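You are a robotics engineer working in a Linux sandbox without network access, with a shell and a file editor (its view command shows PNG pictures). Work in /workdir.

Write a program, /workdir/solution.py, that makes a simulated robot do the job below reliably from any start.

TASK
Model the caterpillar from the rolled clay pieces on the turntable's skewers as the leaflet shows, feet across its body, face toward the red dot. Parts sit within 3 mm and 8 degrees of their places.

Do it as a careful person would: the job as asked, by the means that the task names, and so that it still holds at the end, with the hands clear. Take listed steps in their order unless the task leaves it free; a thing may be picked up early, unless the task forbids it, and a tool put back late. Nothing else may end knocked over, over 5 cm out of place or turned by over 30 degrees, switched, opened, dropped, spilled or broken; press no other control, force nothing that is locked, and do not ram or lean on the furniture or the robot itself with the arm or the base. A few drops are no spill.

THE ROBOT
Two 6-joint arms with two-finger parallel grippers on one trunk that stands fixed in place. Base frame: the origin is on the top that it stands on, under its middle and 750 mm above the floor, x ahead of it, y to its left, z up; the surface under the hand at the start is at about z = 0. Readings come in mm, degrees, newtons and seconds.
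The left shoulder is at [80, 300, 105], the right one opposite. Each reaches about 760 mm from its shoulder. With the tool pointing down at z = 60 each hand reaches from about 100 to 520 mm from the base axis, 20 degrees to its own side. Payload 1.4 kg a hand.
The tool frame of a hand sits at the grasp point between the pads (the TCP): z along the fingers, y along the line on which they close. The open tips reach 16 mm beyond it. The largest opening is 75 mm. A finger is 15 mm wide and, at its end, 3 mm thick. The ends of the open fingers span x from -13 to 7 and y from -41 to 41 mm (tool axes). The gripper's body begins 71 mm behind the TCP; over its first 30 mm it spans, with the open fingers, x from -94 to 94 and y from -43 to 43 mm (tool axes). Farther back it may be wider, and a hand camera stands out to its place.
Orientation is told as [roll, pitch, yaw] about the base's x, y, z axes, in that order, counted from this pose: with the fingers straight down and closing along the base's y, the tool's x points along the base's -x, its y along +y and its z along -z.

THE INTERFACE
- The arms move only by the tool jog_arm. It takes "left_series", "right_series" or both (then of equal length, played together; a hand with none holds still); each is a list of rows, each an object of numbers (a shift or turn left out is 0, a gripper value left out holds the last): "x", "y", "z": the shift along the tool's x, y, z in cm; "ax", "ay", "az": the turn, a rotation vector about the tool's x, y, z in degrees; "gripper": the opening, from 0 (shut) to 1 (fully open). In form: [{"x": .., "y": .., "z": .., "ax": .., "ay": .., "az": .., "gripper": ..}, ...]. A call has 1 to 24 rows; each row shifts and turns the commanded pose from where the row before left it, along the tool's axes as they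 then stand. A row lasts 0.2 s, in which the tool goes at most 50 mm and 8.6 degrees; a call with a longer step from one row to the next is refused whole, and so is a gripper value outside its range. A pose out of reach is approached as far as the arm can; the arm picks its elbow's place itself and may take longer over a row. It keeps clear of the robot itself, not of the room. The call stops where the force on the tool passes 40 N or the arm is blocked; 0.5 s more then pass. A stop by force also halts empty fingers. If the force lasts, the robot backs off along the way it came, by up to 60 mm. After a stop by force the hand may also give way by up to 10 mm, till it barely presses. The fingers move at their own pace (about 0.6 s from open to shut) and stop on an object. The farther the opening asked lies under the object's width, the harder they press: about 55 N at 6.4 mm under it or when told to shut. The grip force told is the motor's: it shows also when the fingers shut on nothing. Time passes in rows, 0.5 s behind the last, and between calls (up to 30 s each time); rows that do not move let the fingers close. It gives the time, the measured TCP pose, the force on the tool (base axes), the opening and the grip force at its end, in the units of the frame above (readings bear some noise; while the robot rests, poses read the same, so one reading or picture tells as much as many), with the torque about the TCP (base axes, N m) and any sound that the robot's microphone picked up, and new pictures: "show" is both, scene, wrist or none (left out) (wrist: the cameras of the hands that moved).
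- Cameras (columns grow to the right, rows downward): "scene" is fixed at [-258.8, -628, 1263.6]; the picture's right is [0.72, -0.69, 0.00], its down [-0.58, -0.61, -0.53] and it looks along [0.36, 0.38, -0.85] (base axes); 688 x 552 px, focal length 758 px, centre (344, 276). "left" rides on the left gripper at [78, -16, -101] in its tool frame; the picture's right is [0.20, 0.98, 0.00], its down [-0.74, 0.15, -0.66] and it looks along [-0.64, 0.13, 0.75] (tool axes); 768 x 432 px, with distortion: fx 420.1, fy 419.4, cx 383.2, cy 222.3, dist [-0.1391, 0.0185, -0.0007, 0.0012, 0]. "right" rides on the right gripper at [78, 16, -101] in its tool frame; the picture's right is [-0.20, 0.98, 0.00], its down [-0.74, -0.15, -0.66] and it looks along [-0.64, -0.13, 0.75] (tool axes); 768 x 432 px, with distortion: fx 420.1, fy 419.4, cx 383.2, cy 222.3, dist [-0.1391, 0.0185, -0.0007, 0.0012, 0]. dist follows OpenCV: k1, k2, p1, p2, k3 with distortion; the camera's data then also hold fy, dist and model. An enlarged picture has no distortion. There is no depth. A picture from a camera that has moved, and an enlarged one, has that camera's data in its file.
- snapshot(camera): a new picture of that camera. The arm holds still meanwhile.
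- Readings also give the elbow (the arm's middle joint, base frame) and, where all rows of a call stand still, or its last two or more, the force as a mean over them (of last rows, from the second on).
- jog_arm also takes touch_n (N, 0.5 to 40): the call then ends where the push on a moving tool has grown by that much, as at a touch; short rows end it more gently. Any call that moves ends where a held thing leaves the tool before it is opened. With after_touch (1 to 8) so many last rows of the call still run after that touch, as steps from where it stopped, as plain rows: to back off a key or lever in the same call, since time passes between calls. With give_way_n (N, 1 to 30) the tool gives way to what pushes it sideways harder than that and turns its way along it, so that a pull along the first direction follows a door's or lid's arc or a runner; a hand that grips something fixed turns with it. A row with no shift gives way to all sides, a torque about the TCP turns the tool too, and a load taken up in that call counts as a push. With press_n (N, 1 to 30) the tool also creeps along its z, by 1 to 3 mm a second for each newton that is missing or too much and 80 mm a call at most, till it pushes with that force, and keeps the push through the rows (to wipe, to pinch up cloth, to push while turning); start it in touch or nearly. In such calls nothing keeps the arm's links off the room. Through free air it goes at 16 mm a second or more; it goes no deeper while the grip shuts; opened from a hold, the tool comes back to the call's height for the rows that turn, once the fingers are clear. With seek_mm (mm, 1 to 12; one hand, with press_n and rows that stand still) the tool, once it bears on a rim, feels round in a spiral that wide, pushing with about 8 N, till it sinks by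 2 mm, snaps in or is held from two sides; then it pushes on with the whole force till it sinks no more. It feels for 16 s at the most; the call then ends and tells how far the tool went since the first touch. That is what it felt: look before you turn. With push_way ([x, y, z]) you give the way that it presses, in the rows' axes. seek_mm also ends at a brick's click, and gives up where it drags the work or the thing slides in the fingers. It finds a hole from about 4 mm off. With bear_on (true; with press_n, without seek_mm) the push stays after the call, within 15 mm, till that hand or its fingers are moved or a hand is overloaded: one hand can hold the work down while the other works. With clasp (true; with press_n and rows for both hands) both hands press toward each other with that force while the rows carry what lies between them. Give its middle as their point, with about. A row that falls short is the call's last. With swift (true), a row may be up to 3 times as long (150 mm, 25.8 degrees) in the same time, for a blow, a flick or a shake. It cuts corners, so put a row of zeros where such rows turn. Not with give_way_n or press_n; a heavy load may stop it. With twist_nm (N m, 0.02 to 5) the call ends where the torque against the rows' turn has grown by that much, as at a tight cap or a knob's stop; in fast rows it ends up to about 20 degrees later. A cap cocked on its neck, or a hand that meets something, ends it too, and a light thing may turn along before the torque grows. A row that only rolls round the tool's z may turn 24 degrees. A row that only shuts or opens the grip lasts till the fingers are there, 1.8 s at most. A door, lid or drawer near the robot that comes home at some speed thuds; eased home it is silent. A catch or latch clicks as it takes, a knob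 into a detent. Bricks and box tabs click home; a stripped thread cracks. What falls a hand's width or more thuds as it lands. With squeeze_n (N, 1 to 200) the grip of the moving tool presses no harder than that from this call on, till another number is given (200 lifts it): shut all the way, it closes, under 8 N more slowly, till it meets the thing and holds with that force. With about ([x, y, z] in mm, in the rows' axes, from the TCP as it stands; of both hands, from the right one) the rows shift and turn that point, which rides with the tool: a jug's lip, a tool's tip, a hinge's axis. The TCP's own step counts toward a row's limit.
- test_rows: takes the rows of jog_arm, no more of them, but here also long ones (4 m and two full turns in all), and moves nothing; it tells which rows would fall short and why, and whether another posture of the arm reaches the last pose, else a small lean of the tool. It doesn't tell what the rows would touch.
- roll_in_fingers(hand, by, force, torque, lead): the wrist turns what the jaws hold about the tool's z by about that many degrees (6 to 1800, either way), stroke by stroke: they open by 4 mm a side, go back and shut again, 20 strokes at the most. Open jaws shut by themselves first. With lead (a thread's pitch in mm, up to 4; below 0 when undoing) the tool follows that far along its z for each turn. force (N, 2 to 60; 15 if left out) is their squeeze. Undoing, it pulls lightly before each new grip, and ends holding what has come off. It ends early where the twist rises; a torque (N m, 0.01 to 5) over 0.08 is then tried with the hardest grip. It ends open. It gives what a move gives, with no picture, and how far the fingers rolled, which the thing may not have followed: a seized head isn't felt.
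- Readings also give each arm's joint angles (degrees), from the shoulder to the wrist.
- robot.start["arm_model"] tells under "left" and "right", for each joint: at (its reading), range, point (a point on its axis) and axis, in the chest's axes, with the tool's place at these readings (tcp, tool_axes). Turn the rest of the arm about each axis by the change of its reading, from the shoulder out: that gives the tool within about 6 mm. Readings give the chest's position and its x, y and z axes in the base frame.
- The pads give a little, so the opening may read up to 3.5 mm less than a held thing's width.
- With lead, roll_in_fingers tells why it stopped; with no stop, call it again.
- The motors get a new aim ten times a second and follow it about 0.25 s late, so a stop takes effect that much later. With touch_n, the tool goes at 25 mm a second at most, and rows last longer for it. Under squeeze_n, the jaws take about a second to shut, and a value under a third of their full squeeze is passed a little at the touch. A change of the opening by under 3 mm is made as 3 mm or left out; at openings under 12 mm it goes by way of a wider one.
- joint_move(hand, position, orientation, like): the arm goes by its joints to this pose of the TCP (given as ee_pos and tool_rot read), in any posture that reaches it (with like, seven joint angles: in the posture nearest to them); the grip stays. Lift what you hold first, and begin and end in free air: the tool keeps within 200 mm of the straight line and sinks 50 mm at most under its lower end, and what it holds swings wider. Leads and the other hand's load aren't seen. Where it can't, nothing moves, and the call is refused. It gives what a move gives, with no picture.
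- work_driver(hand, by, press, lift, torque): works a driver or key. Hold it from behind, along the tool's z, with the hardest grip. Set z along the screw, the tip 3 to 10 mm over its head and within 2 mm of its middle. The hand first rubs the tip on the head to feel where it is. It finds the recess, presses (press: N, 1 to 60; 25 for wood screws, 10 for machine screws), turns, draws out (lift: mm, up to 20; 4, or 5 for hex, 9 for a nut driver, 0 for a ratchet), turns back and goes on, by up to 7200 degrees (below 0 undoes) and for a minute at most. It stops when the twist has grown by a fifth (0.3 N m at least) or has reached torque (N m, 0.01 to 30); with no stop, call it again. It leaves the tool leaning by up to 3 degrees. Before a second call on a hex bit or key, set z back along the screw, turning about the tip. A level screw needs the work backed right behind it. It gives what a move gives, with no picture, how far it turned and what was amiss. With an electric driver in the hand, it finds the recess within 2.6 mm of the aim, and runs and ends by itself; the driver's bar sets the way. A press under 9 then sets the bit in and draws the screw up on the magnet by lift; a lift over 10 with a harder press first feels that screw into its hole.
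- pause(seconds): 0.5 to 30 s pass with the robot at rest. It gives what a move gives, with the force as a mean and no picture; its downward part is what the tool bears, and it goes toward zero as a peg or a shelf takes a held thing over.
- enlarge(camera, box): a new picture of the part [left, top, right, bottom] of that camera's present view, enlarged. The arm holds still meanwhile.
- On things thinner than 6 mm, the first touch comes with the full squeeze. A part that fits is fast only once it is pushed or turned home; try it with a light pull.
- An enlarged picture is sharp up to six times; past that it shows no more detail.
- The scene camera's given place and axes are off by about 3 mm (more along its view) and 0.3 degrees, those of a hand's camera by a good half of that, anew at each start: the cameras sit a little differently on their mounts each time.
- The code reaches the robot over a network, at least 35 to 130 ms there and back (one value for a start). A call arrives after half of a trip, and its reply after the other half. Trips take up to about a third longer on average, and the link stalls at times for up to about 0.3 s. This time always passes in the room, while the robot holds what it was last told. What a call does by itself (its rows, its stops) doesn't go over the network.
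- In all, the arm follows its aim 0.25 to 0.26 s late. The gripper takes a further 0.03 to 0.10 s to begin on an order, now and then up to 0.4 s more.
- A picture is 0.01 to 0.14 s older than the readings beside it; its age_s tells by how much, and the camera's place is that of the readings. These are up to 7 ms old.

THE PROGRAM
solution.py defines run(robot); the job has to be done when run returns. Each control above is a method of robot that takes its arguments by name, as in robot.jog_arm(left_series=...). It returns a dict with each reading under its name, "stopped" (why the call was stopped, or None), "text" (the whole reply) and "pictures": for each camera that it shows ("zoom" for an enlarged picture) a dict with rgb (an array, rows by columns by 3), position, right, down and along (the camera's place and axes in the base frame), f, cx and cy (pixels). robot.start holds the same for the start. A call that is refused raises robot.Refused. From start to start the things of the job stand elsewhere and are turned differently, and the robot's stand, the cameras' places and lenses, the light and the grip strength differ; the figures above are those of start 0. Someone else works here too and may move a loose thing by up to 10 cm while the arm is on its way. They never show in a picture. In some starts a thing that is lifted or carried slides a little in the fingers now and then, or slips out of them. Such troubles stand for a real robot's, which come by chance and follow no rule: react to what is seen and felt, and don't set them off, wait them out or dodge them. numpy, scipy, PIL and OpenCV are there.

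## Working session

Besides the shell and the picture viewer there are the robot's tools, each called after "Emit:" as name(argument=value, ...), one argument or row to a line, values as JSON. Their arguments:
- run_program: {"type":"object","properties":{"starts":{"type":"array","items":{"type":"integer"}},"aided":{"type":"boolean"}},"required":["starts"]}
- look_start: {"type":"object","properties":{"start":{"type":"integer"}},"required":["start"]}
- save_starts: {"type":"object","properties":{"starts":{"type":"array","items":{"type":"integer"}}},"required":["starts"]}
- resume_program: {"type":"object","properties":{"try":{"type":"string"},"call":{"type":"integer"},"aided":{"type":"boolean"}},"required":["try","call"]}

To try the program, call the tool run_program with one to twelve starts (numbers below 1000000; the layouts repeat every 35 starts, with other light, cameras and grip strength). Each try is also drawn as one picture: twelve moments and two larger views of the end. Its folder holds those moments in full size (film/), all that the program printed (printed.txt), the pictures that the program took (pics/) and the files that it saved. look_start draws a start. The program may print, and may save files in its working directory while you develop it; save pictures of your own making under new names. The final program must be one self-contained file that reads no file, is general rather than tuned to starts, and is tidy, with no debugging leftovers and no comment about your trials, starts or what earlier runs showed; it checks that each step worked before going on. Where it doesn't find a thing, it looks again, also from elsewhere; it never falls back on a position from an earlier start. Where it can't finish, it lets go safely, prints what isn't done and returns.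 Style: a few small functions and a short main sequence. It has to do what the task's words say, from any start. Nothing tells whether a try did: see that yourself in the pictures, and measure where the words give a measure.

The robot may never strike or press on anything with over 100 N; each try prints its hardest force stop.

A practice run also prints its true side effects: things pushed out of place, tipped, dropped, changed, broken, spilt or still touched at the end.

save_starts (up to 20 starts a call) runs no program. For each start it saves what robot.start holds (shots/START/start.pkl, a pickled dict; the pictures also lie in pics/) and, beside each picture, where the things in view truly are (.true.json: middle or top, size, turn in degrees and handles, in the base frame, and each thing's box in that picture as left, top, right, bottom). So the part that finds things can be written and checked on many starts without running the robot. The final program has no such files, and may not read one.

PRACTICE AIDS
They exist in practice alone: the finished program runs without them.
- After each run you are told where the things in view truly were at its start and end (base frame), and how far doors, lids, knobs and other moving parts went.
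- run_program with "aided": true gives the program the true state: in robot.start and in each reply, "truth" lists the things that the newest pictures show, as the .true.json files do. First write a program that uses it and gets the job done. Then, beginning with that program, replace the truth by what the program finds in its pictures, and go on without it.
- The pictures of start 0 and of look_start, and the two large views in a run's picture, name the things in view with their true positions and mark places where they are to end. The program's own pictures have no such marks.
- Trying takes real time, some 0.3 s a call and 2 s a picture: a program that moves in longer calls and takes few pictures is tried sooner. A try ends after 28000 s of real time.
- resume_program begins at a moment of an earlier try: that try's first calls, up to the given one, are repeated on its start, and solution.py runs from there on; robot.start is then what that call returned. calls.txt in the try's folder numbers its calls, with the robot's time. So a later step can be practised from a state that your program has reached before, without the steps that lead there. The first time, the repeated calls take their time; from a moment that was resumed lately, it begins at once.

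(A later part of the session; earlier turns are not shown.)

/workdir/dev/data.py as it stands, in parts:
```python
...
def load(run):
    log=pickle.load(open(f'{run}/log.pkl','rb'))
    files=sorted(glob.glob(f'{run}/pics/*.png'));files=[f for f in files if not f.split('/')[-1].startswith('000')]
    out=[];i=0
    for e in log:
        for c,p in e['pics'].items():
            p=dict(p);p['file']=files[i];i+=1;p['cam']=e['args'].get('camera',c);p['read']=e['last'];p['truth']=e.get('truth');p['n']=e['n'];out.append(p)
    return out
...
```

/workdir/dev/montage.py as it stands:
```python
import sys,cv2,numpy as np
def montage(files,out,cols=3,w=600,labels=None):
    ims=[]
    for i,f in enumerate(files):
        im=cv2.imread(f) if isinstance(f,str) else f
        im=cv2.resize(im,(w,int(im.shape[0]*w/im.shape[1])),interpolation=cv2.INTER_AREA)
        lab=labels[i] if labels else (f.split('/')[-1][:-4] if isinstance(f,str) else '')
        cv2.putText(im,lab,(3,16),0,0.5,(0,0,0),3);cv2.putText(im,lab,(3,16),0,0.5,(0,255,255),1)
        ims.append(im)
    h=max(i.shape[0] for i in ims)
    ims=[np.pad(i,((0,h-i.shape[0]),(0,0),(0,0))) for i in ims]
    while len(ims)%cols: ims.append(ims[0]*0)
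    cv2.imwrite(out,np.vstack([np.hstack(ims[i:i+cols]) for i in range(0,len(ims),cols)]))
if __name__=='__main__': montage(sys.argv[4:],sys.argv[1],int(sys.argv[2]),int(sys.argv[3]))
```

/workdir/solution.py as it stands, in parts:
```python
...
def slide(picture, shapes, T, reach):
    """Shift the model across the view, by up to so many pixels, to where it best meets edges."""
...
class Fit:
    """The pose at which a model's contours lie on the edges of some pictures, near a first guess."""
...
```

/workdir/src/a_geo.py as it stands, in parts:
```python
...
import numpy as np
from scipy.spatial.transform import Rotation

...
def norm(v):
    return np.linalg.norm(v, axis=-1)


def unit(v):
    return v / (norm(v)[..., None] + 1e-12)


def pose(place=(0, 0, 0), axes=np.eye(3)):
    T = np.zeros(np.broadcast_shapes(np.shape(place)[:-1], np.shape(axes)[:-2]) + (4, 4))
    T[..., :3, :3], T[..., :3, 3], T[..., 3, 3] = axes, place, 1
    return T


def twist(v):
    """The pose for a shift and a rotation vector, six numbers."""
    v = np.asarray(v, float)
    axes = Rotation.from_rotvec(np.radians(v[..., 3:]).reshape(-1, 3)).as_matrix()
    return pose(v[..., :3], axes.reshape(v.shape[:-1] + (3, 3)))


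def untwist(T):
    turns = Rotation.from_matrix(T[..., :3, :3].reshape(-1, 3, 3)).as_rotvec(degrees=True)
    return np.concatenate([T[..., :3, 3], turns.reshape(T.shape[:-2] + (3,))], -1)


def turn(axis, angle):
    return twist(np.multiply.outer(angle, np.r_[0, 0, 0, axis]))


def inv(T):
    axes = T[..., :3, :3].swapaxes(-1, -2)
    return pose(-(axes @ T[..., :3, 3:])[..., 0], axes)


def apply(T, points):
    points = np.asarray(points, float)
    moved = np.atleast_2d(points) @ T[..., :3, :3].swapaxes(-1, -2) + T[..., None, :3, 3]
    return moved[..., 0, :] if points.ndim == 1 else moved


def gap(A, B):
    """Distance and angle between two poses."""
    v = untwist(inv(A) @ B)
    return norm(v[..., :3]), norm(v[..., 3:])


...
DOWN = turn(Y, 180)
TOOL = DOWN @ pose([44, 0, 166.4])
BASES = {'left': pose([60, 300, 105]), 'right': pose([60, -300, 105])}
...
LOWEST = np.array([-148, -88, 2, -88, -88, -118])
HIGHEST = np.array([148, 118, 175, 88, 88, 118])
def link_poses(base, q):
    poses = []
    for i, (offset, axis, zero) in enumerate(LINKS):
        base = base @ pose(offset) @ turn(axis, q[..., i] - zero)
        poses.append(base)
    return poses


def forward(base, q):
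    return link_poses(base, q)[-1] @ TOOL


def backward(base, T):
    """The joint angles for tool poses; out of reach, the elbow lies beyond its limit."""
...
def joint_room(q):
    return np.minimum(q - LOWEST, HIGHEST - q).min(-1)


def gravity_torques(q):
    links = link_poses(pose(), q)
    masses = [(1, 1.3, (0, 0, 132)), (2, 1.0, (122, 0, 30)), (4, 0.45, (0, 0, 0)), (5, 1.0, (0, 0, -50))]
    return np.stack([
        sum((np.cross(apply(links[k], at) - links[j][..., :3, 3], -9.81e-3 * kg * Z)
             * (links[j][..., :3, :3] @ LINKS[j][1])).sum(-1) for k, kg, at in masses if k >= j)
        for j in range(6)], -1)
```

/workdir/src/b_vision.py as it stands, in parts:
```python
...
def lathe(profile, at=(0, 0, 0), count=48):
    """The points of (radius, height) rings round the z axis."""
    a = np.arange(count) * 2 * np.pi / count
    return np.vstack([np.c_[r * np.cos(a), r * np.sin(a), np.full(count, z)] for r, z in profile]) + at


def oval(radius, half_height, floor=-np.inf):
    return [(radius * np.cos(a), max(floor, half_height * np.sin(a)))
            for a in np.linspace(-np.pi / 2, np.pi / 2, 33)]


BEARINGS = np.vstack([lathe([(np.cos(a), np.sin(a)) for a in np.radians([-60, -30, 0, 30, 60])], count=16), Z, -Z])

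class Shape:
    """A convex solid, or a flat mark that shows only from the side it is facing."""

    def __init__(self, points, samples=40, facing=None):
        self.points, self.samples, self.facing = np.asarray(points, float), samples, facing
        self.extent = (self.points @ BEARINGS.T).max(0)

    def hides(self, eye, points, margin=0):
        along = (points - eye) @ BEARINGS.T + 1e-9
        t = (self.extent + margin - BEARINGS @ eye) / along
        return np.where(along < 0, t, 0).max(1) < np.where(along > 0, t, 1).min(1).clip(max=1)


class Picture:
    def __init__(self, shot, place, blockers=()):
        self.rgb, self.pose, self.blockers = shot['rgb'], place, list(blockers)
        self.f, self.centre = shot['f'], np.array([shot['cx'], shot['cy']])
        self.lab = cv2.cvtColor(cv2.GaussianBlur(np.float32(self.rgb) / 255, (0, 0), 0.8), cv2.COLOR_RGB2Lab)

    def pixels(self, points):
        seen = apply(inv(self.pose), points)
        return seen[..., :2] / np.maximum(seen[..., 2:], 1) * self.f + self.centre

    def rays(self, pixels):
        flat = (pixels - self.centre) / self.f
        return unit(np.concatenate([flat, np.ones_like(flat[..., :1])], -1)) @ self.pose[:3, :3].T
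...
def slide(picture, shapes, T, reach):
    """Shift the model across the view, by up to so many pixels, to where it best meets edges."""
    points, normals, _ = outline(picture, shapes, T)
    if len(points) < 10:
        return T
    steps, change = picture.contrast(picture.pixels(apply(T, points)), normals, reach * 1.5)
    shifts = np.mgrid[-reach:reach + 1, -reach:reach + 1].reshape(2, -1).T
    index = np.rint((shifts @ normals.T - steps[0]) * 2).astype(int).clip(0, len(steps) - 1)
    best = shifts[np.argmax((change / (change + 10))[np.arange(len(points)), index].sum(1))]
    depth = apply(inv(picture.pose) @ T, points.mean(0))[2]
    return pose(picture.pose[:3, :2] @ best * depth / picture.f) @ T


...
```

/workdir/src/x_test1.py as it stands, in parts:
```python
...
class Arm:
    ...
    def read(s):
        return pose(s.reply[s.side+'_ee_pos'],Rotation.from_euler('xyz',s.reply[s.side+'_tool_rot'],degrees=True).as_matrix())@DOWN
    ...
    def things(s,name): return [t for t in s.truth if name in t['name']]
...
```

View /workdir/viz/m.png

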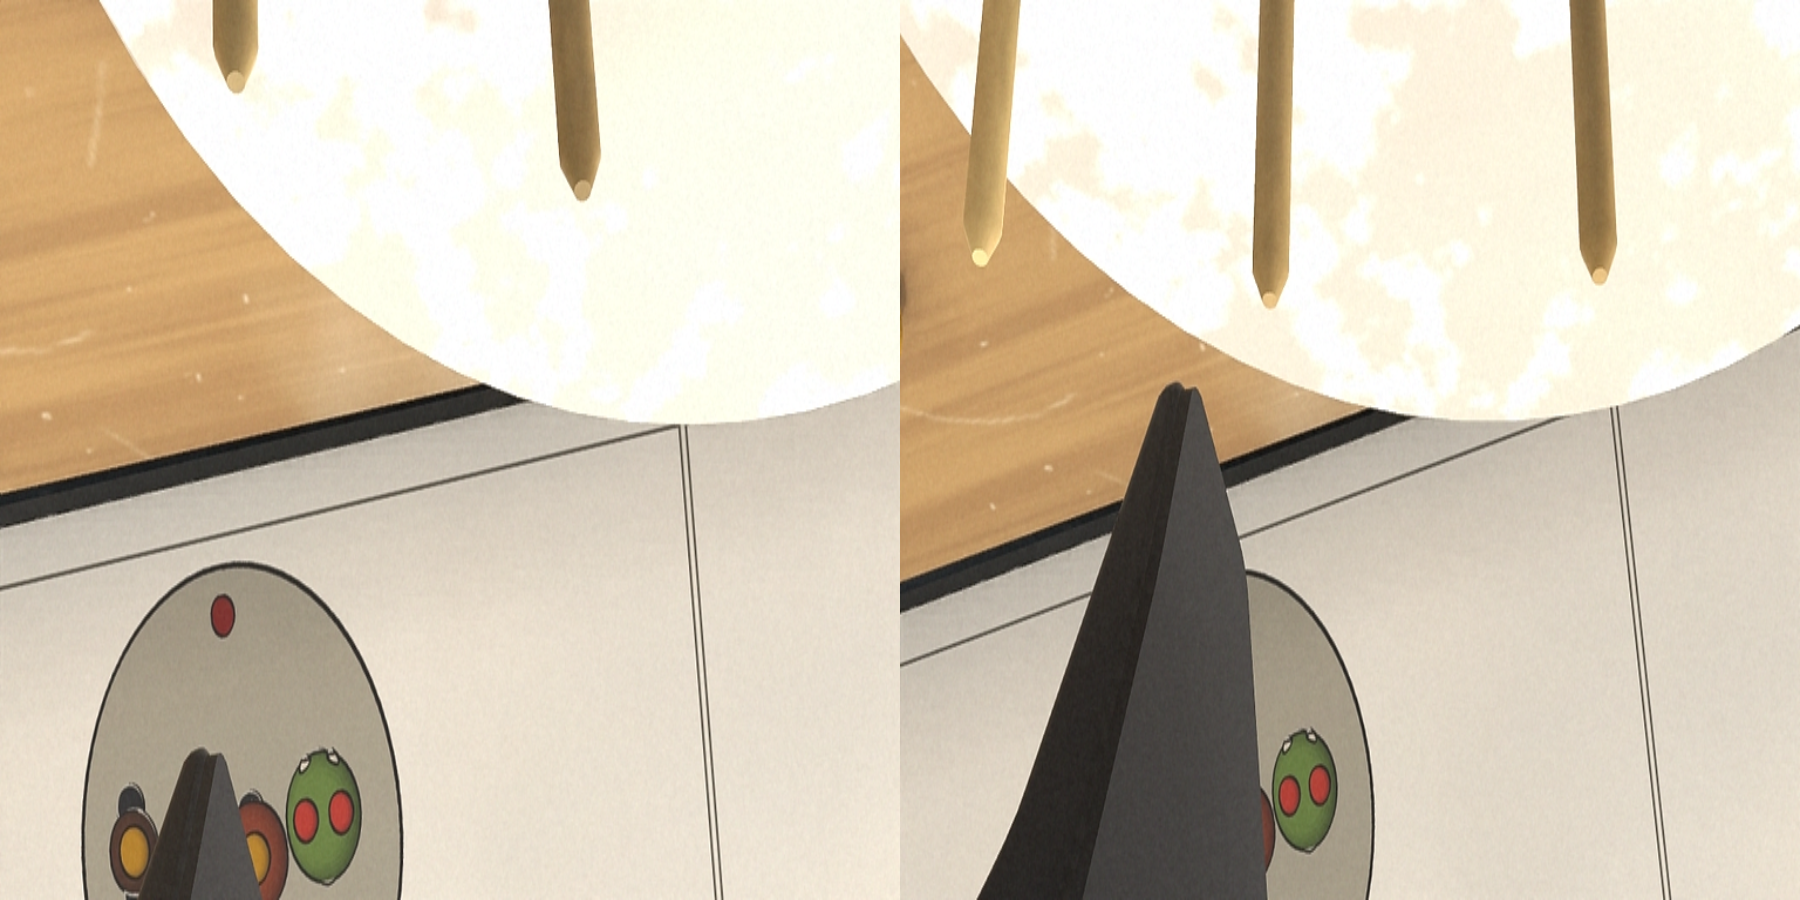

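```bash
cd /workdir; cat > /tmp/t.py <<'E'
import pickle,cv2,numpy as np
out=[]
ims=[pickle.load(open(f'/workdir/runs/007_start24/leaf{i}.pkl','rb'))['rgb'][:,:,::-1].copy() for i in (1,3)]+[cv2.imread('/workdir/runs/011_start17/'+f) for f in ('v008_down16.png','v007_hover2.png')]
for im in ims:
    g=cv2.cvtColor(im,cv2.COLOR_BGR2GRAY)
    g=cv2.GaussianBlur(g,(0,0),1.);best=None
    for th in range(60,230,6):
      m=cv2.morphologyEx((g<th).astype(np.uint8),cv2.MORPH_OPEN,np.ones((7,7),np.uint8))
      cs,_=cv2.findContours(m,cv2.RETR_LIST,cv2.CHAIN_APPROX_NONE)
      for c in cs:
        if len(c)<250: continue
        e=cv2.fitEllipse(c);r=cv2.contourArea(c)/(np.pi*e[1][0]*e[1][1]/4)
        if .995<r<1.005: best=e
    print(best)
    if best is None: continue
    (cx,cy),(a,b),t=best;t=np.radians(t);R=np.array([[np.cos(t),-np.sin(t)],[np.sin(t),np.cos(t)]])
    A=-R@np.diag([a/660,b/660])@R.T
    M=np.c_[A,np.array([cx,cy])-A@[350,350]]
    out.append(cv2.warpAffine(im,M,(700,700),flags=cv2.INTER_CUBIC|cv2.WARP_INVERSE_MAP))
cv2.imwrite('/workdir/viz/m.png',np.hstack(out[:2]))
E
python3 /tmp/t.py
```

```text
None
None
((143.5175323486328, 258.3351745605469), (121.752685546875, 126.84986877441406), 96.01032257080078)
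((136.4557342529297, 288.2391052246094), (125.2363510131836, 129.85189819335938), 98.8147201538086)
```

View /workdir/viz/m.png

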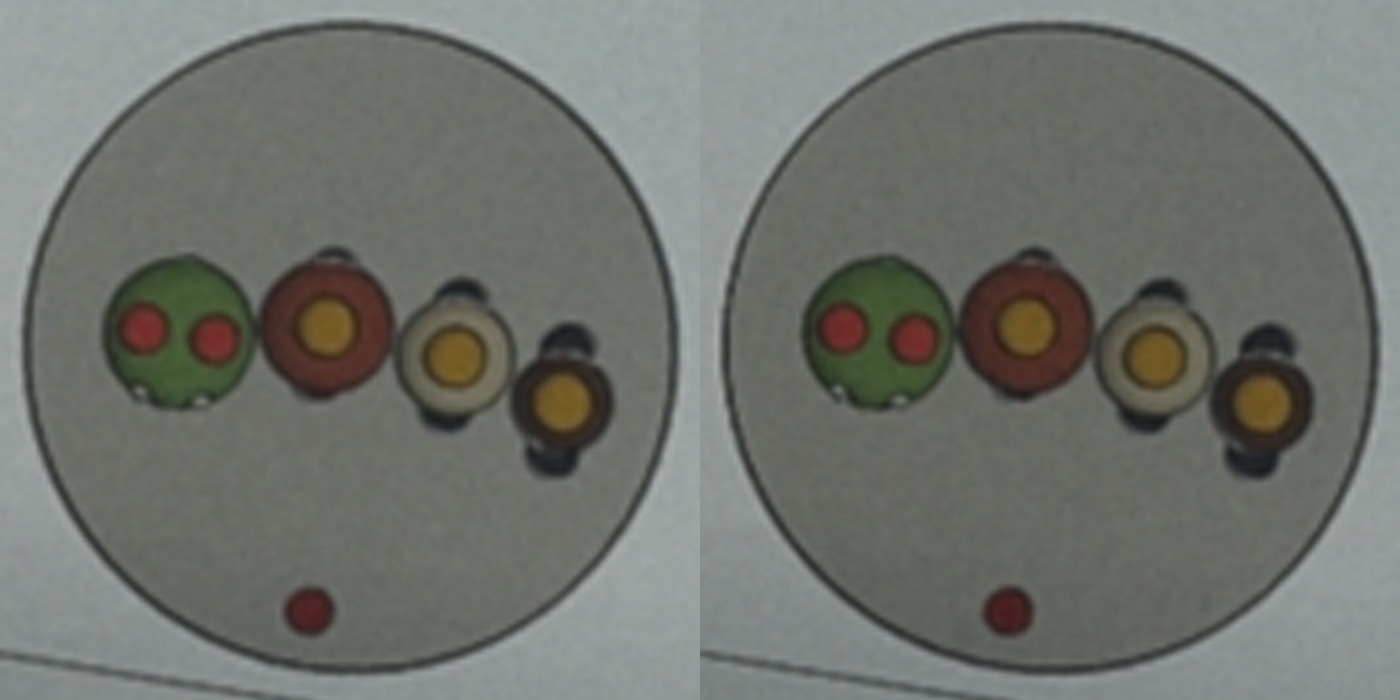

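```bash
cd /workdir; python3 - <<'E'
import re
s=open('src/a_geo.py').read()
s=s.replace("from scipy.spatial.transform import Rotation","from scipy.spatial import ConvexHull\nfrom scipy.spatial.transform import Rotation")
s=s.replace('''def gap(A, B):''','''def grid(*ranges):
    return np.stack(np.meshgrid(*ranges, indexing='ij'), -1).reshape(-1, len(ranges))


def angle(a, b):
    return np.degrees(np.arccos(np.clip((unit(a) * unit(b)).sum(-1), -1, 1)))


def gap(A, B):''')
s=s.replace("def turn(axis, angle):\n    return twist(np.multiply.outer(angle, np.r_[0, 0, 0, axis]))","def turn(axis, by):\n    return twist(np.multiply.outer(by, np.r_[0, 0, 0, axis]))")
open('src/a_geo.py','w').write(s)
s=open('src/b_vision.py').read()
a=s.index('class Shape:');b=s.index('class Picture:')
s=s[:a]+'''class Shape:
    """A convex solid, or a flat mark that shows only from the side it is facing."""

    def __init__(self, points, samples=40, facing=None):
        self.points, self.samples, self.facing = np.asarray(points, float), samples, facing
        self.faces = BEARINGS
        if facing is None and len(points) <= 64:
            self.faces = unit(np.unique(ConvexHull(points).equations[:, :3].round(4), axis=0))
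        self.extent = (self.points @ self.faces.T).max(0)

    def hides(self, eye, points, margin=0):
        along = (points - eye) @ self.faces.T + 1e-9
        t = (self.extent + margin - self.faces @ eye) / along
        return np.where(along < 0, t, 0).max(1) < np.where(along > 0, t, 1).min(1).clip(max=1)

    def distance(self, points):
        """A lower bound of the distance from the solid."""
        away = norm(points - points.clip(self.points.min(0), self.points.max(0)))
        near = away < 70
        beyond = (points[near] @ self.faces.T - self.extent).max(-1)
        away[near] = np.where(beyond > 0, np.maximum(away[near], beyond), beyond)
        return away


'''+s[b:]
s=s.replace("shifts = np.mgrid[-reach:reach + 1, -reach:reach + 1].reshape(2, -1).T","shifts = grid(*[np.arange(-reach, reach + 1)] * 2)")
open('src/b_vision.py','w').write(s)
E
cat > src/c_models.py <<'E'


# ---------------------------------------------------------------- the things
# Shapes serve for seeing them; beads, rows of (x, y, z, radius), for keeping clear of them.

def chain(start, end, radius, count):
    return np.c_[np.linspace(start, end, count), np.full(count, radius)]


def carry(T, beads):
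    moved = apply(T, beads[:, :3])
    return np.concatenate([moved, np.broadcast_to(beads[:, 3:], moved.shape[:-1] + (1,))], -1)


def ring(radius, at, facing, samples=20):
    return Shape(lathe([(radius, 0)], at), samples, facing)


FINGER = np.array([(16, -5, 3), (-12, -29, 7), (-33, -46, 14), (-62, -94, 22)])  # z, back edge's x, thickness
HAND_BEADS = np.vstack([chain((-44, 0, -100), (-44, 0, -200), 34, 4), chain((-10, 0, -122), (60, 0, -114), 16, 4),
                        chain((88, -17, -110), (88, 17, -110), 20, 2), chain((-85, -25, -100), (-85, 25, -100), 16, 3)])


def hand_shapes(width):
    sections = [grid([back, 7], [width / 2, width / 2 + thick], [z]) for z, back, thick in FINGER]
    fingers = [Shape(np.vstack(pair) * [1, side, 1]) for pair in zip(sections, sections[1:]) for side in (1, -1)]
    return fingers + [Shape(grid([-94, 9], np.array([-1, 1]) * max(56, width / 2 + 25), [-62, -95]))]


def hand_corners(width):
    z = np.array([16, 11, 5, -3, -12, -33, -62, -95])
    backs, thicks = (np.interp(-z, -FINGER[:, 0], FINGER[:, i]) for i in (1, 2))
    return np.vstack([grid([back, (back + 7) / 2, 7], np.outer([1, -1], [width / 2, width / 2 + thick]).ravel(), [h], [0])
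                      for h, back, thick in zip(z, backs, thicks)])


BOARD_TOP, TURNTABLE_TOP = 10, 46
SKEWERS = np.array([(-58.1, -3.7, 92.5), (-7.8, 6.3, 67.3), (37.4, 2.2, 60.9), (75.5, -8.0, 54.9)])
TURNTABLE = [Shape(lathe([(112, 0)], count=360), 150, Z), ring(7.9, (0, -92.5, 0.2), Z),
             *[Shape(lathe([(2.35, 0), (2.35, h - 3), (1, h)], (x, y, 0), 24), 70) for x, y, h in SKEWERS]]
TURNTABLE_SOLID = Shape(lathe([(115, 0), (115, -36)], count=16))
SKEWER_BEADS = np.vstack([chain((x, y, 2), (x, y, h - 2), 2.6, int(h / 5)) for x, y, h in SKEWERS])
BOARD_SOLID = Shape(grid([-160, 160], [-400, 400], [0, BOARD_TOP]))
LEAFLET_SOLID = Shape(np.vstack([grid([0, 193], [-210, 210], [0]), grid([147], [-210, 210], [265])]))
MAST_SOLIDS = [Shape(lathe([(52, 0), (52, 60)], count=16)),
               Shape(np.vstack([lathe([(32, 60)], count=12), lathe([(32, 600)], (-100, 0, 0), 12)]))]


class Kind:
    """A sort of part. Its origin is where the fingers pinch it, and its z axis runs up the hole."""

    def __init__(self, name, width, foot, shapes, beads, tip_room):
        self.name, self.width, self.foot, self.shapes = name, width, foot, shapes
        self.beads = np.array(beads, float)
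        self.radius = (norm(self.beads[:, :3]) + self.beads[:, 3]).max()
        self.pinch = np.array([max(1.5, 7 - tip_room), 0, 16 - tip_room])


def ball(name, radius, half_height, tip_room=8):
    return Kind(name, 2 * radius, half_height, [Shape(lathe(oval(radius, half_height)), 60)], [(0, 0, 0, radius)], tip_room)


GREY, RED, CREAM, BROWN = ball('grey ball', 25, 24), ball('red ball', 23, 22), ball('cream ball', 20, 18.5), ball('brown ball', 17, 15.5)
HEAD = ball('head', 25, 25)
BOBBLE = ball('bobble', 10.5, 8.5, 4.5)
COLLAR = Kind('collar', 40, 5.5, [Shape(lathe(oval(20, 5.5)), 60)], np.c_[lathe([(14.5, 0)], count=12), np.full(12, 5.5)], 3)
FEET = Kind('feet', 20, 8.5, [], [(0, 0, -2, 11), (0, 18, -2, 8.5), (0, -18, -2, 8.5)], 4.5)
FEELER = Kind('feeler', 16.5, 37.5, [], np.vstack([[(0, 0, 0, 8.3)], chain((0, 0, -10), (0, 0, -35), 2.5, 6)]), 4.5)


class Part:
    def __init__(self, kind, place, examined=False):
        self.kind, self.pose, self.examined = kind, place, examined

    def beads(self):
        return carry(self.pose, self.kind.beads if self.examined else np.array([[0, 0, 0, self.kind.radius]]))
E
cat > src/d_arm.py <<'E'


# ---------------------------------------------------------------- the arms

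class Trouble(Exception):
    """A step did not work out; looking again and another attempt may help."""


# How far the readings may be off: the arm's base, its joints' zeros, their sag per N m, the camera's mount.
DOUBTS = np.r_[30, 30, 1.5, 0.5, 0.7, 5, 0.6, 0.6, 2, 2, 2, 0.02, 0.1, 0.3, 0.6, 5, 1.7, 1.7, 1.7, 0.17, 0.17, 0.17]
PLAY = np.array([0.6, 0.6, 0.4, 0.1, 0.1, 0.15])
CLEAR_RAY = unit(np.array([0, -0.27, 1]))  # the part of a hand camera's view that lies clear of the fingers


def camera_pose(shot):
    return pose(shot['position'], np.transpose([shot['right'], shot['down'], shot['along']]))


class Arm:
    """One arm, moved in true poses: it learns from the turntable's looks how its readings are off."""

    def __init__(self, robot, side):
        self.robot, self.side, self.reply = robot, side, robot.start
        self.lens = robot.start['pictures'][side]
        self.given_mount = inv(self.reading()) @ camera_pose(self.lens)
        self.errors, self.doubt = np.zeros(len(DOUBTS)), np.diag(DOUBTS ** 2)
        self.load = None

    def reading(self):
        axes = Rotation.from_euler('xyz', self.reply[self.side + '_tool_rot'], degrees=True).as_matrix()
        return pose(self.reply[self.side + '_ee_pos'], axes) @ DOWN

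    def width(self):
        return self.reply[self.side + '_gripper_width']

    def base(self):
        return BASES[self.side] @ twist(self.errors[..., :6])

    def mount(self):
        return self.given_mount @ twist(self.errors[..., 16:])

    def joint_errors(self, q):
        return np.insert(self.errors[..., 6:11] + self.errors[..., 11:16] * gravity_torques(q)[1:], 0, 0, -1)

    def joints(self):
        q = backward(BASES[self.side], self.reading())
        return q + self.joint_errors(q)

    def tool(self):
        return forward(self.base(), self.joints())

    def eye(self):
        return self.tool() @ self.mount()

    def room(self, q):
        return joint_room(q - np.r_[0, self.errors[6:11]])

    def learn(self, fit, truth):
        """A Kalman step from a thing that was seen at fit.pose and stands at truth."""
        seen, start, count = inv(self.eye()) @ fit.pose, self.errors, len(DOUBTS)
        noise = np.linalg.inv(fit.certainty) + np.diag(PLAY ** 2)
        for _ in range(3):
            errors = self.errors
            self.errors = errors + np.vstack([np.zeros(count), np.eye(count) * 1e-3])
            misses = untwist(inv(truth) @ self.eye() @ seen)
            slopes = (misses[1:] - misses[0]).T / 1e-3
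            miss = misses[0] + slopes @ (start - errors)
            spread = slopes @ self.doubt @ slopes.T + noise
            gain = self.doubt @ slopes.T @ np.linalg.inv(spread)
            self.errors = start - gain @ miss
        self.doubt = self.doubt - gain @ slopes @ self.doubt
        return np.sqrt(miss @ np.linalg.solve(spread, miss))

    def jog(self, rows, **options):
        self.reply = self.robot.jog_arm(**{self.side + '_series': rows}, **options)
        if self.reply['stopped']:
            raise Trouble(f"the {self.side} arm stopped: {self.reply['stopped']}")

    def follow(self, path, step=35, **options):
        """Go through true joint angles that begin at the present ones."""
        poses = forward(BASES[self.side], np.array([q - self.joint_errors(q - self.joint_errors(q)) for q in path]))
        poses[0] = self.reading()
        steps = untwist(inv(poses[:-1]) @ poses[1:])
        time = np.r_[0, np.cumsum(np.maximum(norm(steps[:, :3]) / step, norm(steps[:, 3:]) / 7) + 1e-9)]
        index, share = np.divmod(np.interp(np.linspace(0, time[-1], int(time[-1]) + 2), time, range(len(poses))), 1)
        index = index.astype(int)
        poses = poses[index] @ twist(np.vstack([steps, np.zeros(6)])[index] * share[:, None])
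        rows = [dict(zip(('x', 'y', 'z', 'ax', 'ay', 'az'), (row / [10, 10, 10, 1, 1, 1]).tolist()))
                for row in untwist(inv(poses[:-1]) @ poses[1:])]
        for first in range(0, len(rows), 24):
            self.jog(rows[first:first + 24], **options)

    def straight(self, goal, within=np.inf, step=15, **options):
        """Go in a straight line, then take up what the soft joints leave of the way."""
        for attempt in range(6):
            start = self.tool()
            way = untwist(inv(start) @ goal)
            if attempt and norm(way[:3]) < within:
                return
            path = backward(self.base(), start @ twist(np.linspace(0, way, 2 + int(norm(way[:3]) / 10))))
            if self.room(path[-1]) < -2:
                raise Trouble(f'the {self.side} arm cannot reach there')
            self.follow(path, step, **options)

    def grip(self, width):
        self.jog([{'gripper': float(np.clip(width / 75, 0, 1))}], squeeze_n=5)

    def look(self, point=None, radius=40):
        """A picture of the whole view, or one enlarged to show so many mm round a point."""
        size = np.array(self.lens['rgb'].shape[1::-1])
        middle = half = size / 2
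        if point is not None:
            seen = apply(inv(self.eye()), point)
            flat = seen[:2] / seen[2]
            middle = flat * np.polyval([*self.lens['dist'][1::-1], 1], flat @ flat) * self.lens['f']
            half = half * np.clip(radius * self.lens['f'] / seen[2] / half[1], 1 / 6, 1)
            middle = np.clip(middle + [self.lens['cx'], self.lens['cy']], half, size - half)
        box = np.r_[middle - half, middle + half].round().astype(int).tolist()
        shot = self.robot.enlarge(camera=self.side, box=box)['pictures']['zoom']
        return Picture(shot, self.eye(), [(hand_shapes(self.width()), self.tool())])
E
cat > src/e_room.py <<'E'


# ---------------------------------------------------------------- what stands where, and moving among it

TURNS = np.arange(0, 360, 15)
SLANTS = np.arange(-45, 46, 15)
PITCHES = np.arange(-180, 180, 10)
ATTITUDES = turn(Z, TURNS)[:, None, None] @ turn(X, SLANTS)[:, None] @ turn(Y, PITCHES) @ DOWN


def arm_beads(links):
    return np.concatenate([carry(links[2], chain((40, 0, 50), (245, 0, 60), 42, 5)),
                           carry(links[3], chain((0, 0, -74), (85, 0, -74), 36, 3))], -2)


def shoulder_beads(links):
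    return np.concatenate([carry(links[0], chain((0, 0, -80), (10, 0, 0), 56, 3)),
                           carry(links[1], chain((0, 0, 60), (0, 0, 240), 40, 5))], -2)


def bead_gaps(a, b):
    return (norm(a[..., :, None, :3] - b[..., None, :, :3]) - a[..., :, None, 3] - b[..., None, :, 3]).min((-1, -2))


class Room:
    def __init__(self, robot):
        self.robot, self.arms = robot, [Arm(robot, side) for side in BASES]
        self.turntable = self.board = self.leaflet = None
        self.loose, self.built = [], []
        self.dice = np.random.default_rng(0)

    def solids(self):
        mast = pose(np.mean([arm.base()[:3, 3] for arm in self.arms], 0) - [60, 0, 105])
        standing = [(TURNTABLE_SOLID, self.turntable), (BOARD_SOLID, self.board), (LEAFLET_SOLID, self.leaflet)]
        return [(solid, T) for solid, T in standing if T is not None] + [(solid, mast) for solid in MAST_SOLIDS]

    def beads(self, arm, but):
        other = self.arms[arm is self.arms[0]]
        links = link_poses(other.base(), other.joints())
        beads = [arm_beads(links), shoulder_beads(links), carry(other.tool(), HAND_BEADS)]
        beads += [part.beads() for part in self.loose if part is not but]
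        if self.turntable is not None:
            beads += [carry(self.turntable, b) for b in [SKEWER_BEADS] + [p.beads() for p in self.built if p is not but]]
        return np.vstack(beads)

    def clearances(self, arm, q, width, but=None, load=None):
        """For each posture, the room left toward the large solids and toward the small things."""
        links = link_poses(arm.base(), q)
        tools, beads = links[-1] @ TOOL, self.beads(arm, but)
        hand = carry(tools, HAND_BEADS if load is None else np.vstack([HAND_BEADS, load.beads()]))
        limbs = np.concatenate([hand, arm_beads(links)], 1)
        points = np.concatenate([limbs, carry(tools, hand_corners(width))], 1)
        large = np.min([points[..., 2]] + [solid.distance(apply(inv(T), points[..., :3])) for solid, T in self.solids()], 0)
        large = np.minimum((large - points[..., 3]).min(1), bead_gaps(hand, shoulder_beads(links)) - 10)
        seen = apply(inv(tools), beads[:, :3])
        small = (np.min([shape.distance(seen) for shape in hand_shapes(width)], 0) - beads[:, 3]).min(1)
        return large, np.minimum(small, bead_gaps(limbs, beads))

    def costs(self, arm, tools, width, wanted, but=None, load=None):
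        """How awkward the tool poses are: infinite out of reach or where anything is touched."""
        q = backward(arm.base(), tools)
        room = arm.room(q)
        costs, fine = np.full(room.shape, np.inf), (room > 2) & (tools[..., 2, 2] < -0.2)
        if fine.any():
            left = np.array(self.clearances(arm, q[fine], width, but, load)) / np.reshape(wanted, (-1, 1))
            tight = np.where(left > 0.1, 10 * (1 - left.clip(max=1)) ** 2, np.inf).sum(0)
            costs[fine] = tight + (1 - room[fine].clip(max=12) / 12) ** 2 * 3 + (1 - q[fine, 2].clip(max=50) / 50) * 6
        return costs

    def travel(self, arm, goal):
        """Go to joint angles by a short way that keeps well clear."""
        start, count = arm.joints(), 120
        shares = self.dice.uniform([0, 0.6], [0.4, 1], (count, 2))[..., None]
        lifts = self.dice.uniform([-8, -45, -30, -15, 0, 0], [8, 0, 20, 15, 0, 0], (count, 2, 6))
        vias = start + (goal - start) * shares + lifts * np.linspace(0, 1.2, count)[:, None, None]
        vias = vias.clip(np.minimum(LOWEST + 6, np.minimum(start, goal)), np.maximum(HIGHEST - 6, np.maximum(start, goal)))
        paths = np.concatenate([np.linspace(start, vias[:, 0], 10, False), np.linspace(vias[:, 0], vias[:, 1], 24, False),
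                                np.linspace(vias[:, 1], goal, 10)]).swapaxes(0, 1)
        for paths in (paths[:1], paths):
            left = np.min(self.clearances(arm, paths.reshape(-1, 6), arm.width(), load=arm.load), 0).reshape(len(paths), -1)
            if left.min() > 45:
                break
        tools = forward(arm.base(), paths)
        lengths = np.add(*gap(tools[:, :-1], tools[:, 1:]))
        best = np.argmin((lengths * (1 + 60 * (1 - left[:, 1:].clip(max=45) / 45) ** 3)).sum(1) + 3000 * (left[:, 1:].min(1) < 3))
        if left[best].min() < min(0, left[best, 0] - 1):
            raise Trouble(f'no free way for the {arm.side} arm')
        arm.follow(paths[best])

    def viewpoints(self, arm, point, distance, direction=Z):
        """Joint angles that show a point from that far, with their costs; best seen from the direction."""
        tools = ATTITUDES[:, :, abs(PITCHES) <= 60].reshape(-1, 4, 4)
        eyes = tools @ arm.mount()
        rays = eyes[:, :3, :3] @ CLEAR_RAY
        tools = pose(point - distance * rays - eyes[:, :3, 3]) @ tools
        q = backward(arm.base(), tools)
        costs = self.costs(arm, tools, arm.width(), 45, load=arm.load)
        return q, costs + (angle(-rays, direction) / 20) ** 2 + abs(q - arm.joints()).max(1) / 60

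    def view(self, arm, point, distances, direction=Z):
        options = [self.viewpoints(arm, point, distance, direction) for distance in distances]
        q, costs = np.vstack([q for q, _ in options]), np.concatenate([c + i for i, (_, c) in enumerate(options)])
        if np.isinf(costs.min()):
            raise Trouble(f'no view of {point.round()} for the {arm.side} arm')
        self.travel(arm, q[costs.argmin()])
E
cat > /tmp/t.py <<'E'
import pickle,time
exec(''.join(open(f'/workdir/src/{f}.py').read() for f in ('a_geo','b_vision','c_models','d_arm','e_room')))
np.set_printoptions(precision=2,suppress=True,linewidth=200)
class R: start=pickle.load(open('/workdir/shots/17/start.pkl','rb'))
room=Room(R);arm=room.arms[0]
room.turntable=pose([376,44,46])@turn(Z,-90);room.board=pose([356,44,0]);room.leaflet=pose([524,24,0])
t=time.time();q,c=room.viewpoints(arm,np.array([300,300,10.]),200);print(time.time()-t,q[c.argmin()],c.min(),np.isfinite(c).sum())
arm.follow=lambda p:print(p[::6])
t=time.time();room.travel(arm,np.array([-60,25,75,70,0,0.]));print(time.time()-t)
# survey postures
Q=grid([0],np.arange(-40,30,5),np.arange(30,130,5),[60,70,84],np.arange(-60,61,10),np.arange(-110,111,10))
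E_=forward(BASES['left'],Q)@arm.mount()
tilt=angle(-(E_[:,:3,:3]@unit(np.array([0,-.15,1]))),Z)
for lim in (10,20,30):
    i=np.argmax(np.where(tilt<lim,E_[:,2,3],0));print(lim,Q[i],E_[i,:3,3],E_[i,:3,:3].T.ravel(),forward(BASES['left'],Q[i])[:3,3])
E
python3 /tmp/t.py; grep -h -o '"name": "[^"]*"' shots/*/pics/*.true.json | sort | uniq -c; grep -h -o '{"name": "[^"]*\(leaflet\|board\)[^}]*}' shots/{0,9,31,12}/pics/*scene*.true.json
```

```text
0.17825579643249512 [ 23.16  14.1  105.23  74.71 -20.67  16.61] 0.8109530718374997 565
[[ -0.35  25.14  75.84  80.53  -0.31   0.35]
 [ -6.99  14.32  82.38  80.8   -0.27   0.31]
 [-15.24   7.51  86.16  81.07  -0.23   0.26]
 [-26.71   8.75  84.39  81.32  -0.18   0.2 ]
 [-38.19   9.99  82.63  81.58  -0.12   0.14]
 [-49.66  11.23  80.86  81.83  -0.07   0.08]
 [-57.91  14.93  78.64  79.33  -0.02   0.03]
 [-59.7   23.56  75.52  71.33  -0.     0.  ]]
0.9740877151489258
10 [  0   0  70  84 -30 110] [373.62 173.13 465.03] [-0.88 -0.46 -0.14 -0.46  0.88  0.05  0.1   0.11 -0.99] [389.78 180.99 338.32]
20 [  0   0  60  84 -30 110] [352.48 173.13 514.56] [-0.84 -0.46 -0.29 -0.47  0.88 -0.03  0.27  0.11 -0.96] [390.4  180.99 392.58]
30 [  0   0  50  84 -30 110] [323.06 173.13 559.66] [-0.78 -0.46 -0.43 -0.45  0.88 -0.11  0.43  0.11 -0.9 ] [381.59 180.99 446.12]
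    105 "name": "blue clay collar"
    105 "name": "brown clay ball"
      9 "name": "caterpillar leaflet"
     54 "name": "caterpillar ware board"
     99 "name": "cream clay ball"
    105 "name": "green clay head"
     93 "name": "grey clay ball"
    105 "name": "modelling turntable"
    399 "name": "pair of clay feet"
     99 "name": "red clay ball"
    198 "name": "red clay feeler"
    306 "name": "yellow clay bobble"
{"name": "caterpillar leaflet", "centre": [570.0, -20.0, 133.0], "size": [420.0, 193.0, 265.0], "yaw": -90.0, "tilt": 0, "foot_top_z": [0.0, 265.0], "box": [362, 77, 592, 311]}
```

```bash
cd /workdir; cat > src/y_dev.py <<'E'

import pickle,time
np.set_printoptions(precision=2,suppress=True,linewidth=200)
LOG=[];TRUTH={};TAG=['']
class Spy:
    def __init__(s,robot): s.robot=robot;s.start=robot.start;s.calls=0;s.note(robot.start)
    def note(s,r):
        s.truth=r.get('truth')
        for t in s.truth or []:
            k=min((k for k in TRUTH if k[0]==t['name']),key=lambda k:norm(np.subtract(TRUTH[k]['centre'],t['centre'])),default=None)
            if k is None or (norm(np.subtract(TRUTH[k]['centre'],t['centre']))>12 and any(w in t['name'] for w in ('feet','bobble','feeler'))): k=(t['name'],len(TRUTH))
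            TRUTH[k]=t
    def __getattr__(s,name):
        def call(**k):
            r=getattr(s.robot,name)(**k);s.note(r);s.calls+=1;s.t=r.get('t',getattr(s,'t',0));return r
        return call
_look=Arm.look
def look(arm,point=None,radius=40):
    pic=_look(arm,point,radius);n=len(LOG);f=f'v{n:03d}_{TAG[0]}.png'
    LOG.append(dict(file=f,tag=TAG[0],f=pic.f,cx=pic.centre[0],cy=pic.centre[1],eye=pic.pose,tool=arm.tool(),width=arm.width(),side=arm.side,truth=arm.robot.truth,reading=arm.reading(),point=point,errors=arm.errors,given_mount=arm.given_mount,call=arm.robot.calls))
    cv2.imwrite(f,pic.rgb[:,:,::-1]);pickle.dump(LOG,open('log.pkl','wb'))
    return pic
Arm.look=look
NAMES={'pair of clay feet':FEET,'grey clay ball':GREY,'red clay ball':RED,'cream clay ball':CREAM,'brown clay ball':BROWN,'yellow clay bobble':BOBBLE,'blue clay collar':COLLAR,'green clay head':HEAD,'red clay feeler':FEELER}
def true(name): return [t for t in TRUTH.values() if name in t['name']]
def true_furniture(room):
    t=true('turntable')[0];room.turntable=pose([*t['centre'][:2],46])@turn(Z,t['yaw'])
    b=true('board');room.board=pose([*b[0]['centre'][:2],0])@turn(Z,b[0]['yaw']+90) if b else pose([t['centre'][0]-20,t['centre'][1],0])
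    if room.leaflet is None: room.leaflet=room.board@pose([168,-20,0])
E
cat > src/x_collect.py <<'E'
def overlook(arm,yaw):
    s=1 if arm.side=='left' else -1
    return np.array([yaw*s,0,65,84,-30*s,110*s],float)
def calibrate(room,arm):
    options=[room.viewpoints(arm,room.turntable[:3,3]+[0,0,20],d) for d in (270,340,410)]
    q=np.vstack([q for q,c in options]);c=np.concatenate([c+i*.7 for i,(q,c) in enumerate(options)])
    q,c=q[c<c.min()+7],c[c<c.min()+7]
    chosen=[q[c.argmin()]]
    for i in range(7):
        d=np.min([norm((q-k)*[1,1,1,1.5,1.2,.6]) for k in chosen],0)
        chosen.append(q[np.argmax(d-4*c)])
    while chosen:
        k=chosen.pop(np.argmin([abs(k-arm.joints()).max() for k in chosen]));room.travel(arm,k)
        TAG[0]='cal';pic=arm.look()
        fit=Fit([pic],TURNTABLE,slide(pic,TURNTABLE,room.turntable,45),[20,6])
        print('cal',k,round(fit.quality,2),untwist(inv(room.turntable)@fit.pose),arm.learn(fit,room.turntable).round(1) if fit.quality>.65 else None)
    print(arm.errors,np.sqrt(np.diag(arm.doubt)))
def run(robot):
    robot=Spy(robot);room=Room(robot);true_furniture(room)
    TAG[0]='fingers'
    for arm in room.arms:
        room.travel(arm,overlook(arm,70))
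    shot=robot.snapshot(camera='scene')['pictures']['scene'];pickle.dump(shot,open('scene.pkl','wb'))
    for arm in room.arms:
        room.travel(arm,overlook(arm,-20));TAG[0]='raw';arm.look();true_furniture(room)
        calibrate(room,arm)
        for yaw in (-70,-35,0,35,70):
            room.travel(arm,overlook(arm,yaw));TAG[0]='survey';arm.look()
    true_furniture(room);print(time.process_time(),robot.t)
    room.loose=[Part(NAMES[t['name']],pose(t['centre'])) for t in TRUTH.values() if t['name'] in NAMES]
    for arm in room.arms:
        s=1 if arm.side=='left' else -1
        for part in sorted([p for p in room.loose if (p.pose[1,3]-room.turntable[1,3]/2)*s>0],key=lambda p:p.pose[1,3]*s):
            c=part.pose[:3,3];name=part.kind.name.split()[0]
            try:
                room.view(arm,c,(200,250,320));TAG[0]='wide_'+name;arm.look();TAG[0]='top_'+name;arm.look(c,part.kind.radius+8)
                if room.dice.random()<.6:
                    room.view(arm,c,(170,220),apply(turn(Z,room.dice.uniform(0,360)),[1,0,.5]));TAG[0]='side_'+name;arm.look(c,part.kind.radius+8)
            except Trouble as e: print(name,e)
        room.travel(arm,overlook(arm,70))
    pickle.dump(list(TRUTH.values()),open('truth.pkl','wb'))
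    print(time.process_time(),robot.t)
E
cat src/[a-e]_*.py src/y_dev.py src/x_collect.py > solution.py; python3 -c "import solution"
```

```text
(no output)
```

Emit:
run_program(
  starts=[1],
  aided=true,
)

```text
start 1: the program ran to its end; ended at 226 s after 133 calls; force stops 0; side effects: none; picture: runs/012_start1/film.png
truly, at the start (base frame, mm): modelling turntable middle [365.0, -152.0, 74.0], turned -91.0 degrees; pair of clay feet middle [199.0, 211.0, 17.0], turned 172.0 degrees; grey clay ball middle [375.0, 184.0, 34.0], turned -153.0 degrees; pair of clay feet middle [232.0, 143.0, 17.0], turned 37.0 degrees; red clay ball middle [481.0, 183.0, 32.0], turned 161.0 degrees; yellow clay bobble middle [191.0, -336.0, 19.0], turned -144.0 degrees; pair of clay feet middle [200.0, 9.0, 17.0], turned 128.0 degrees; cream clay ball middle [276.0, 372.0, 20.0], turned 36.0 degrees; yellow clay bobble middle [437.0, -427.0, 19.0], turned -114.0 degrees; pair of clay feet middle [371.0, 255.0, 14.0], turned 27.0 degrees; brown clay ball middle [132.0, 120.0, 16.0], turned -95.0 degrees; yellow clay bobble middle [389.0, -354.0, 19.0], turned 152.0 degrees; blue clay collar middle [177.0, -441.0, 14.0], turned 39.0 degrees; green clay head middle [262.0, -523.0, 35.0], turned 3.0 degrees; red clay feeler middle [207.0, -529.0, 16.0], turned 93.0 degrees; red clay feeler middle [405.0, -516.0, 16.0], turned -58.0 degrees
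truly, at the end (base frame, mm): modelling turntable middle [365.0, -152.0, 74.0], turned -91.0 degrees; pair of clay feet middle [199.0, 211.0, 17.0], turned 172.0 degrees; grey clay ball middle [292.0, 167.0, 35.0], turned -142.0 degrees; pair of clay feet middle [232.0, 143.0, 17.0], turned 37.0 degrees; red clay ball middle [481.0, 183.0, 32.0], turned 161.0 degrees; yellow clay bobble middle [191.0, -336.0, 19.0], turned -144.0 degrees; pair of clay feet middle [200.0, 9.0, 17.0], turned 128.0 degrees; cream clay ball middle [276.0, 372.0, 20.0], turned 36.0 degrees; yellow clay bobble middle [437.0, -427.0, 19.0], turned -114.0 degrees; pair of clay feet middle [371.0, 255.0, 14.0], turned 27.0 degrees; brown clay ball middle [132.0, 120.0, 16.0], turned -95.0 degrees; yellow clay bobble middle [389.0, -354.0, 19.0], turned 152.0 degrees; blue clay collar middle [177.0, -441.0, 14.0], turned 39.0 degrees; green clay head middle [262.0, -523.0, 35.0], turned 3.0 degrees; red clay feeler middle [207.0, -529.0, 16.0], turned 93.0 degrees; red clay feeler middle [405.0, -516.0, 16.0], turned -58.0 degrees
cal [-40.45  34.09  53.85  71.66 -26.81 101.32] 1.0 [-4.49  4.4  -4.76 -0.03  1.67  0.75] 0.9
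cal [-42.24  12.77  91.78  40.25 -23.38 101.54] 0.99 [ 2.34  0.2   1.45 -0.05 -0.2   0.31] 2.4
cal [-16.6   -3.16 107.28  43.55 -59.17  92.7 ] 0.92 [-1.98  0.55 -4.21 -0.17  0.08  0.4 ] 2.5
cal [-37.69  -0.01 132.44  -9.99 -32.1  108.79] 0.95 [ 0.97  1.21 -1.   -0.02  0.05  0.17] 1.6
cal [-69.96   8.9   99.62  32.76  26.82 109.53] 0.98 [-1.83  3.62  0.57 -0.08 -0.02  0.13] 3.4
cal [-76.09  26.48  55.22  74.64  27.31 105.67] 0.99 [-1.15  1.43 -0.21  0.28  0.05 -0.05] 2.1
cal [ -77.1    43.29   43.44   82.66   38.8  -106.65] 1.0 [-3.92 -2.47 -2.07  0.09  0.48  0.19] 2.8
cal [ -72.82    6.37  108.2    25.48   30.07 -107.19] 0.91 [ 1.17  0.61  1.33  0.01 -0.03  0.29] 2.5
[-1.91  5.32  0.16  0.42 -1.42  0.4   0.63 -0.12 -1.49 -2.92 -0.24  0.02  0.1   0.13  0.41  0.   -0.09  0.38 -0.36 -0.05  0.05  0.05] [1.25 0.98 1.12 0.2  0.17 0.13 0.26 0.4  0.17 0.07 0.22 0.01 0.06 0.14 0.32 5.   0.53 0.55 0.66 0.07 0.12 0.14]
cal [  -1.56   -1.86   97.7    76.52   29.1  -105.43] 0.97 [-3.09 -1.72 -0.44 -2.    1.85 -0.32] 1.3
cal [  40.99  -43.95  136.46   45.54  -18.05 -109.02] 0.9 [1.9  1.15 1.05 0.42 0.04 1.33] 4.3
cal [-24.87 -46.98 156.87  33.1   57.16 -98.21] 0.98 [ 0.74  0.1  -5.43 -0.5  -0.68 -0.91] 4.5
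cal [-46.15 -39.77 139.41  80.46  64.34 -56.19] 0.98 [ 3.99  2.88  0.44  0.63 -0.75 -0.65] 4.9
cal [ 47.23  -1.12  93.53  77.62 -22.84 -27.55] 0.95 [ 4.85 -0.17 -0.51 -0.26 -0.58 -0.77] 3.9
cal [ 79.36 -21.22 140.93  52.84 -60.85  81.33] 0.94 [ 1.87 -0.72 -0.47 -0.22 -0.05 -0.09] 1.8
cal [ 63.9    3.26 101.01  81.2  -41.98 104.49] 1.0 [ 4.26 -0.76 -0.   -0.3  -0.   -0.35] 5.5
cal [ 20.66  -5.41  94.01  77.68   6.12 113.6 ] 0.94 [-0.99  0.33 -0.29  0.27  0.26 -0.31] 2.7
[-9.16  3.62 -0.74 -0.08 -0.65  0.14  0.63 -0.17 -1.28 -1.7   0.48 -0.   -0.07  0.09 -0.12  0.   -0.81 -2.35 -2.29  0.02 -0.1  -0.07] [0.7  0.8  1.12 0.12 0.15 0.13 0.14 0.38 0.22 0.05 0.22 0.02 0.07 0.12 0.29 5.   0.51 0.51 0.6  0.07 0.12 0.13]
19.243290549 113.9
53.260854341 225.6
```

```bash
cd /workdir/runs/012_start1; python3 ../../dev/montage.py ../../viz/m.png 3 640 v*_raw.png v*_survey.png; python3 - <<'E'
import pickle
L=pickle.load(open('log.pkl','rb'));last=None
for e in L:
    for t in e['truth'] or []:
        if 'grey' in t['name'] and t['centre']!=last: print(e['file'],e['side'],e['tool'][:3,3].round(),t);last=t['centre']
print([e['file'] for e in L][26:50])
E
```

```text
v000_raw.png left [330.  75. 371.] {'name': 'grey clay ball', 'centre': [375.0, 184.0, 34.0], 'size': [50.0, 50.0, 48.0], 'yaw': -153.0, 'tilt': 0, 'foot_top_z': [10.0, 58.0]}
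v046_side_feet.png left [387. 238. 109.] {'name': 'grey clay ball', 'centre': [365.0, 182.0, 34.0], 'size': [50.0, 50.0, 48.0], 'yaw': -153.0, 'tilt': 3, 'foot_top_z': [9.0, 60.0]}
v047_wide_cream.png left [276. 353.  97.] {'name': 'grey clay ball', 'centre': [292.0, 167.0, 35.0], 'size': [50.0, 50.0, 48.0], 'yaw': -142.0, 'tilt': 57, 'foot_top_z': [-4.0, 73.0]}
['v026_survey.png', 'v027_survey.png', 'v028_wide_feet.png', 'v029_top_feet.png', 'v030_wide_brown.png', 'v031_top_brown.png', 'v032_side_brown.png', 'v033_wide_feet.png', 'v034_top_feet.png', 'v035_side_feet.png', 'v036_wide_red.png', 'v037_top_red.png', 'v038_wide_grey.png', 'v039_top_grey.png', 'v040_side_grey.png', 'v041_wide_feet.png', 'v042_top_feet.png', 'v043_side_feet.png', 'v044_wide_feet.png', 'v045_top_feet.png', 'v046_side_feet.png', 'v047_wide_cream.png', 'v048_top_cream.png', 'v049_wide_bobble.png']
```

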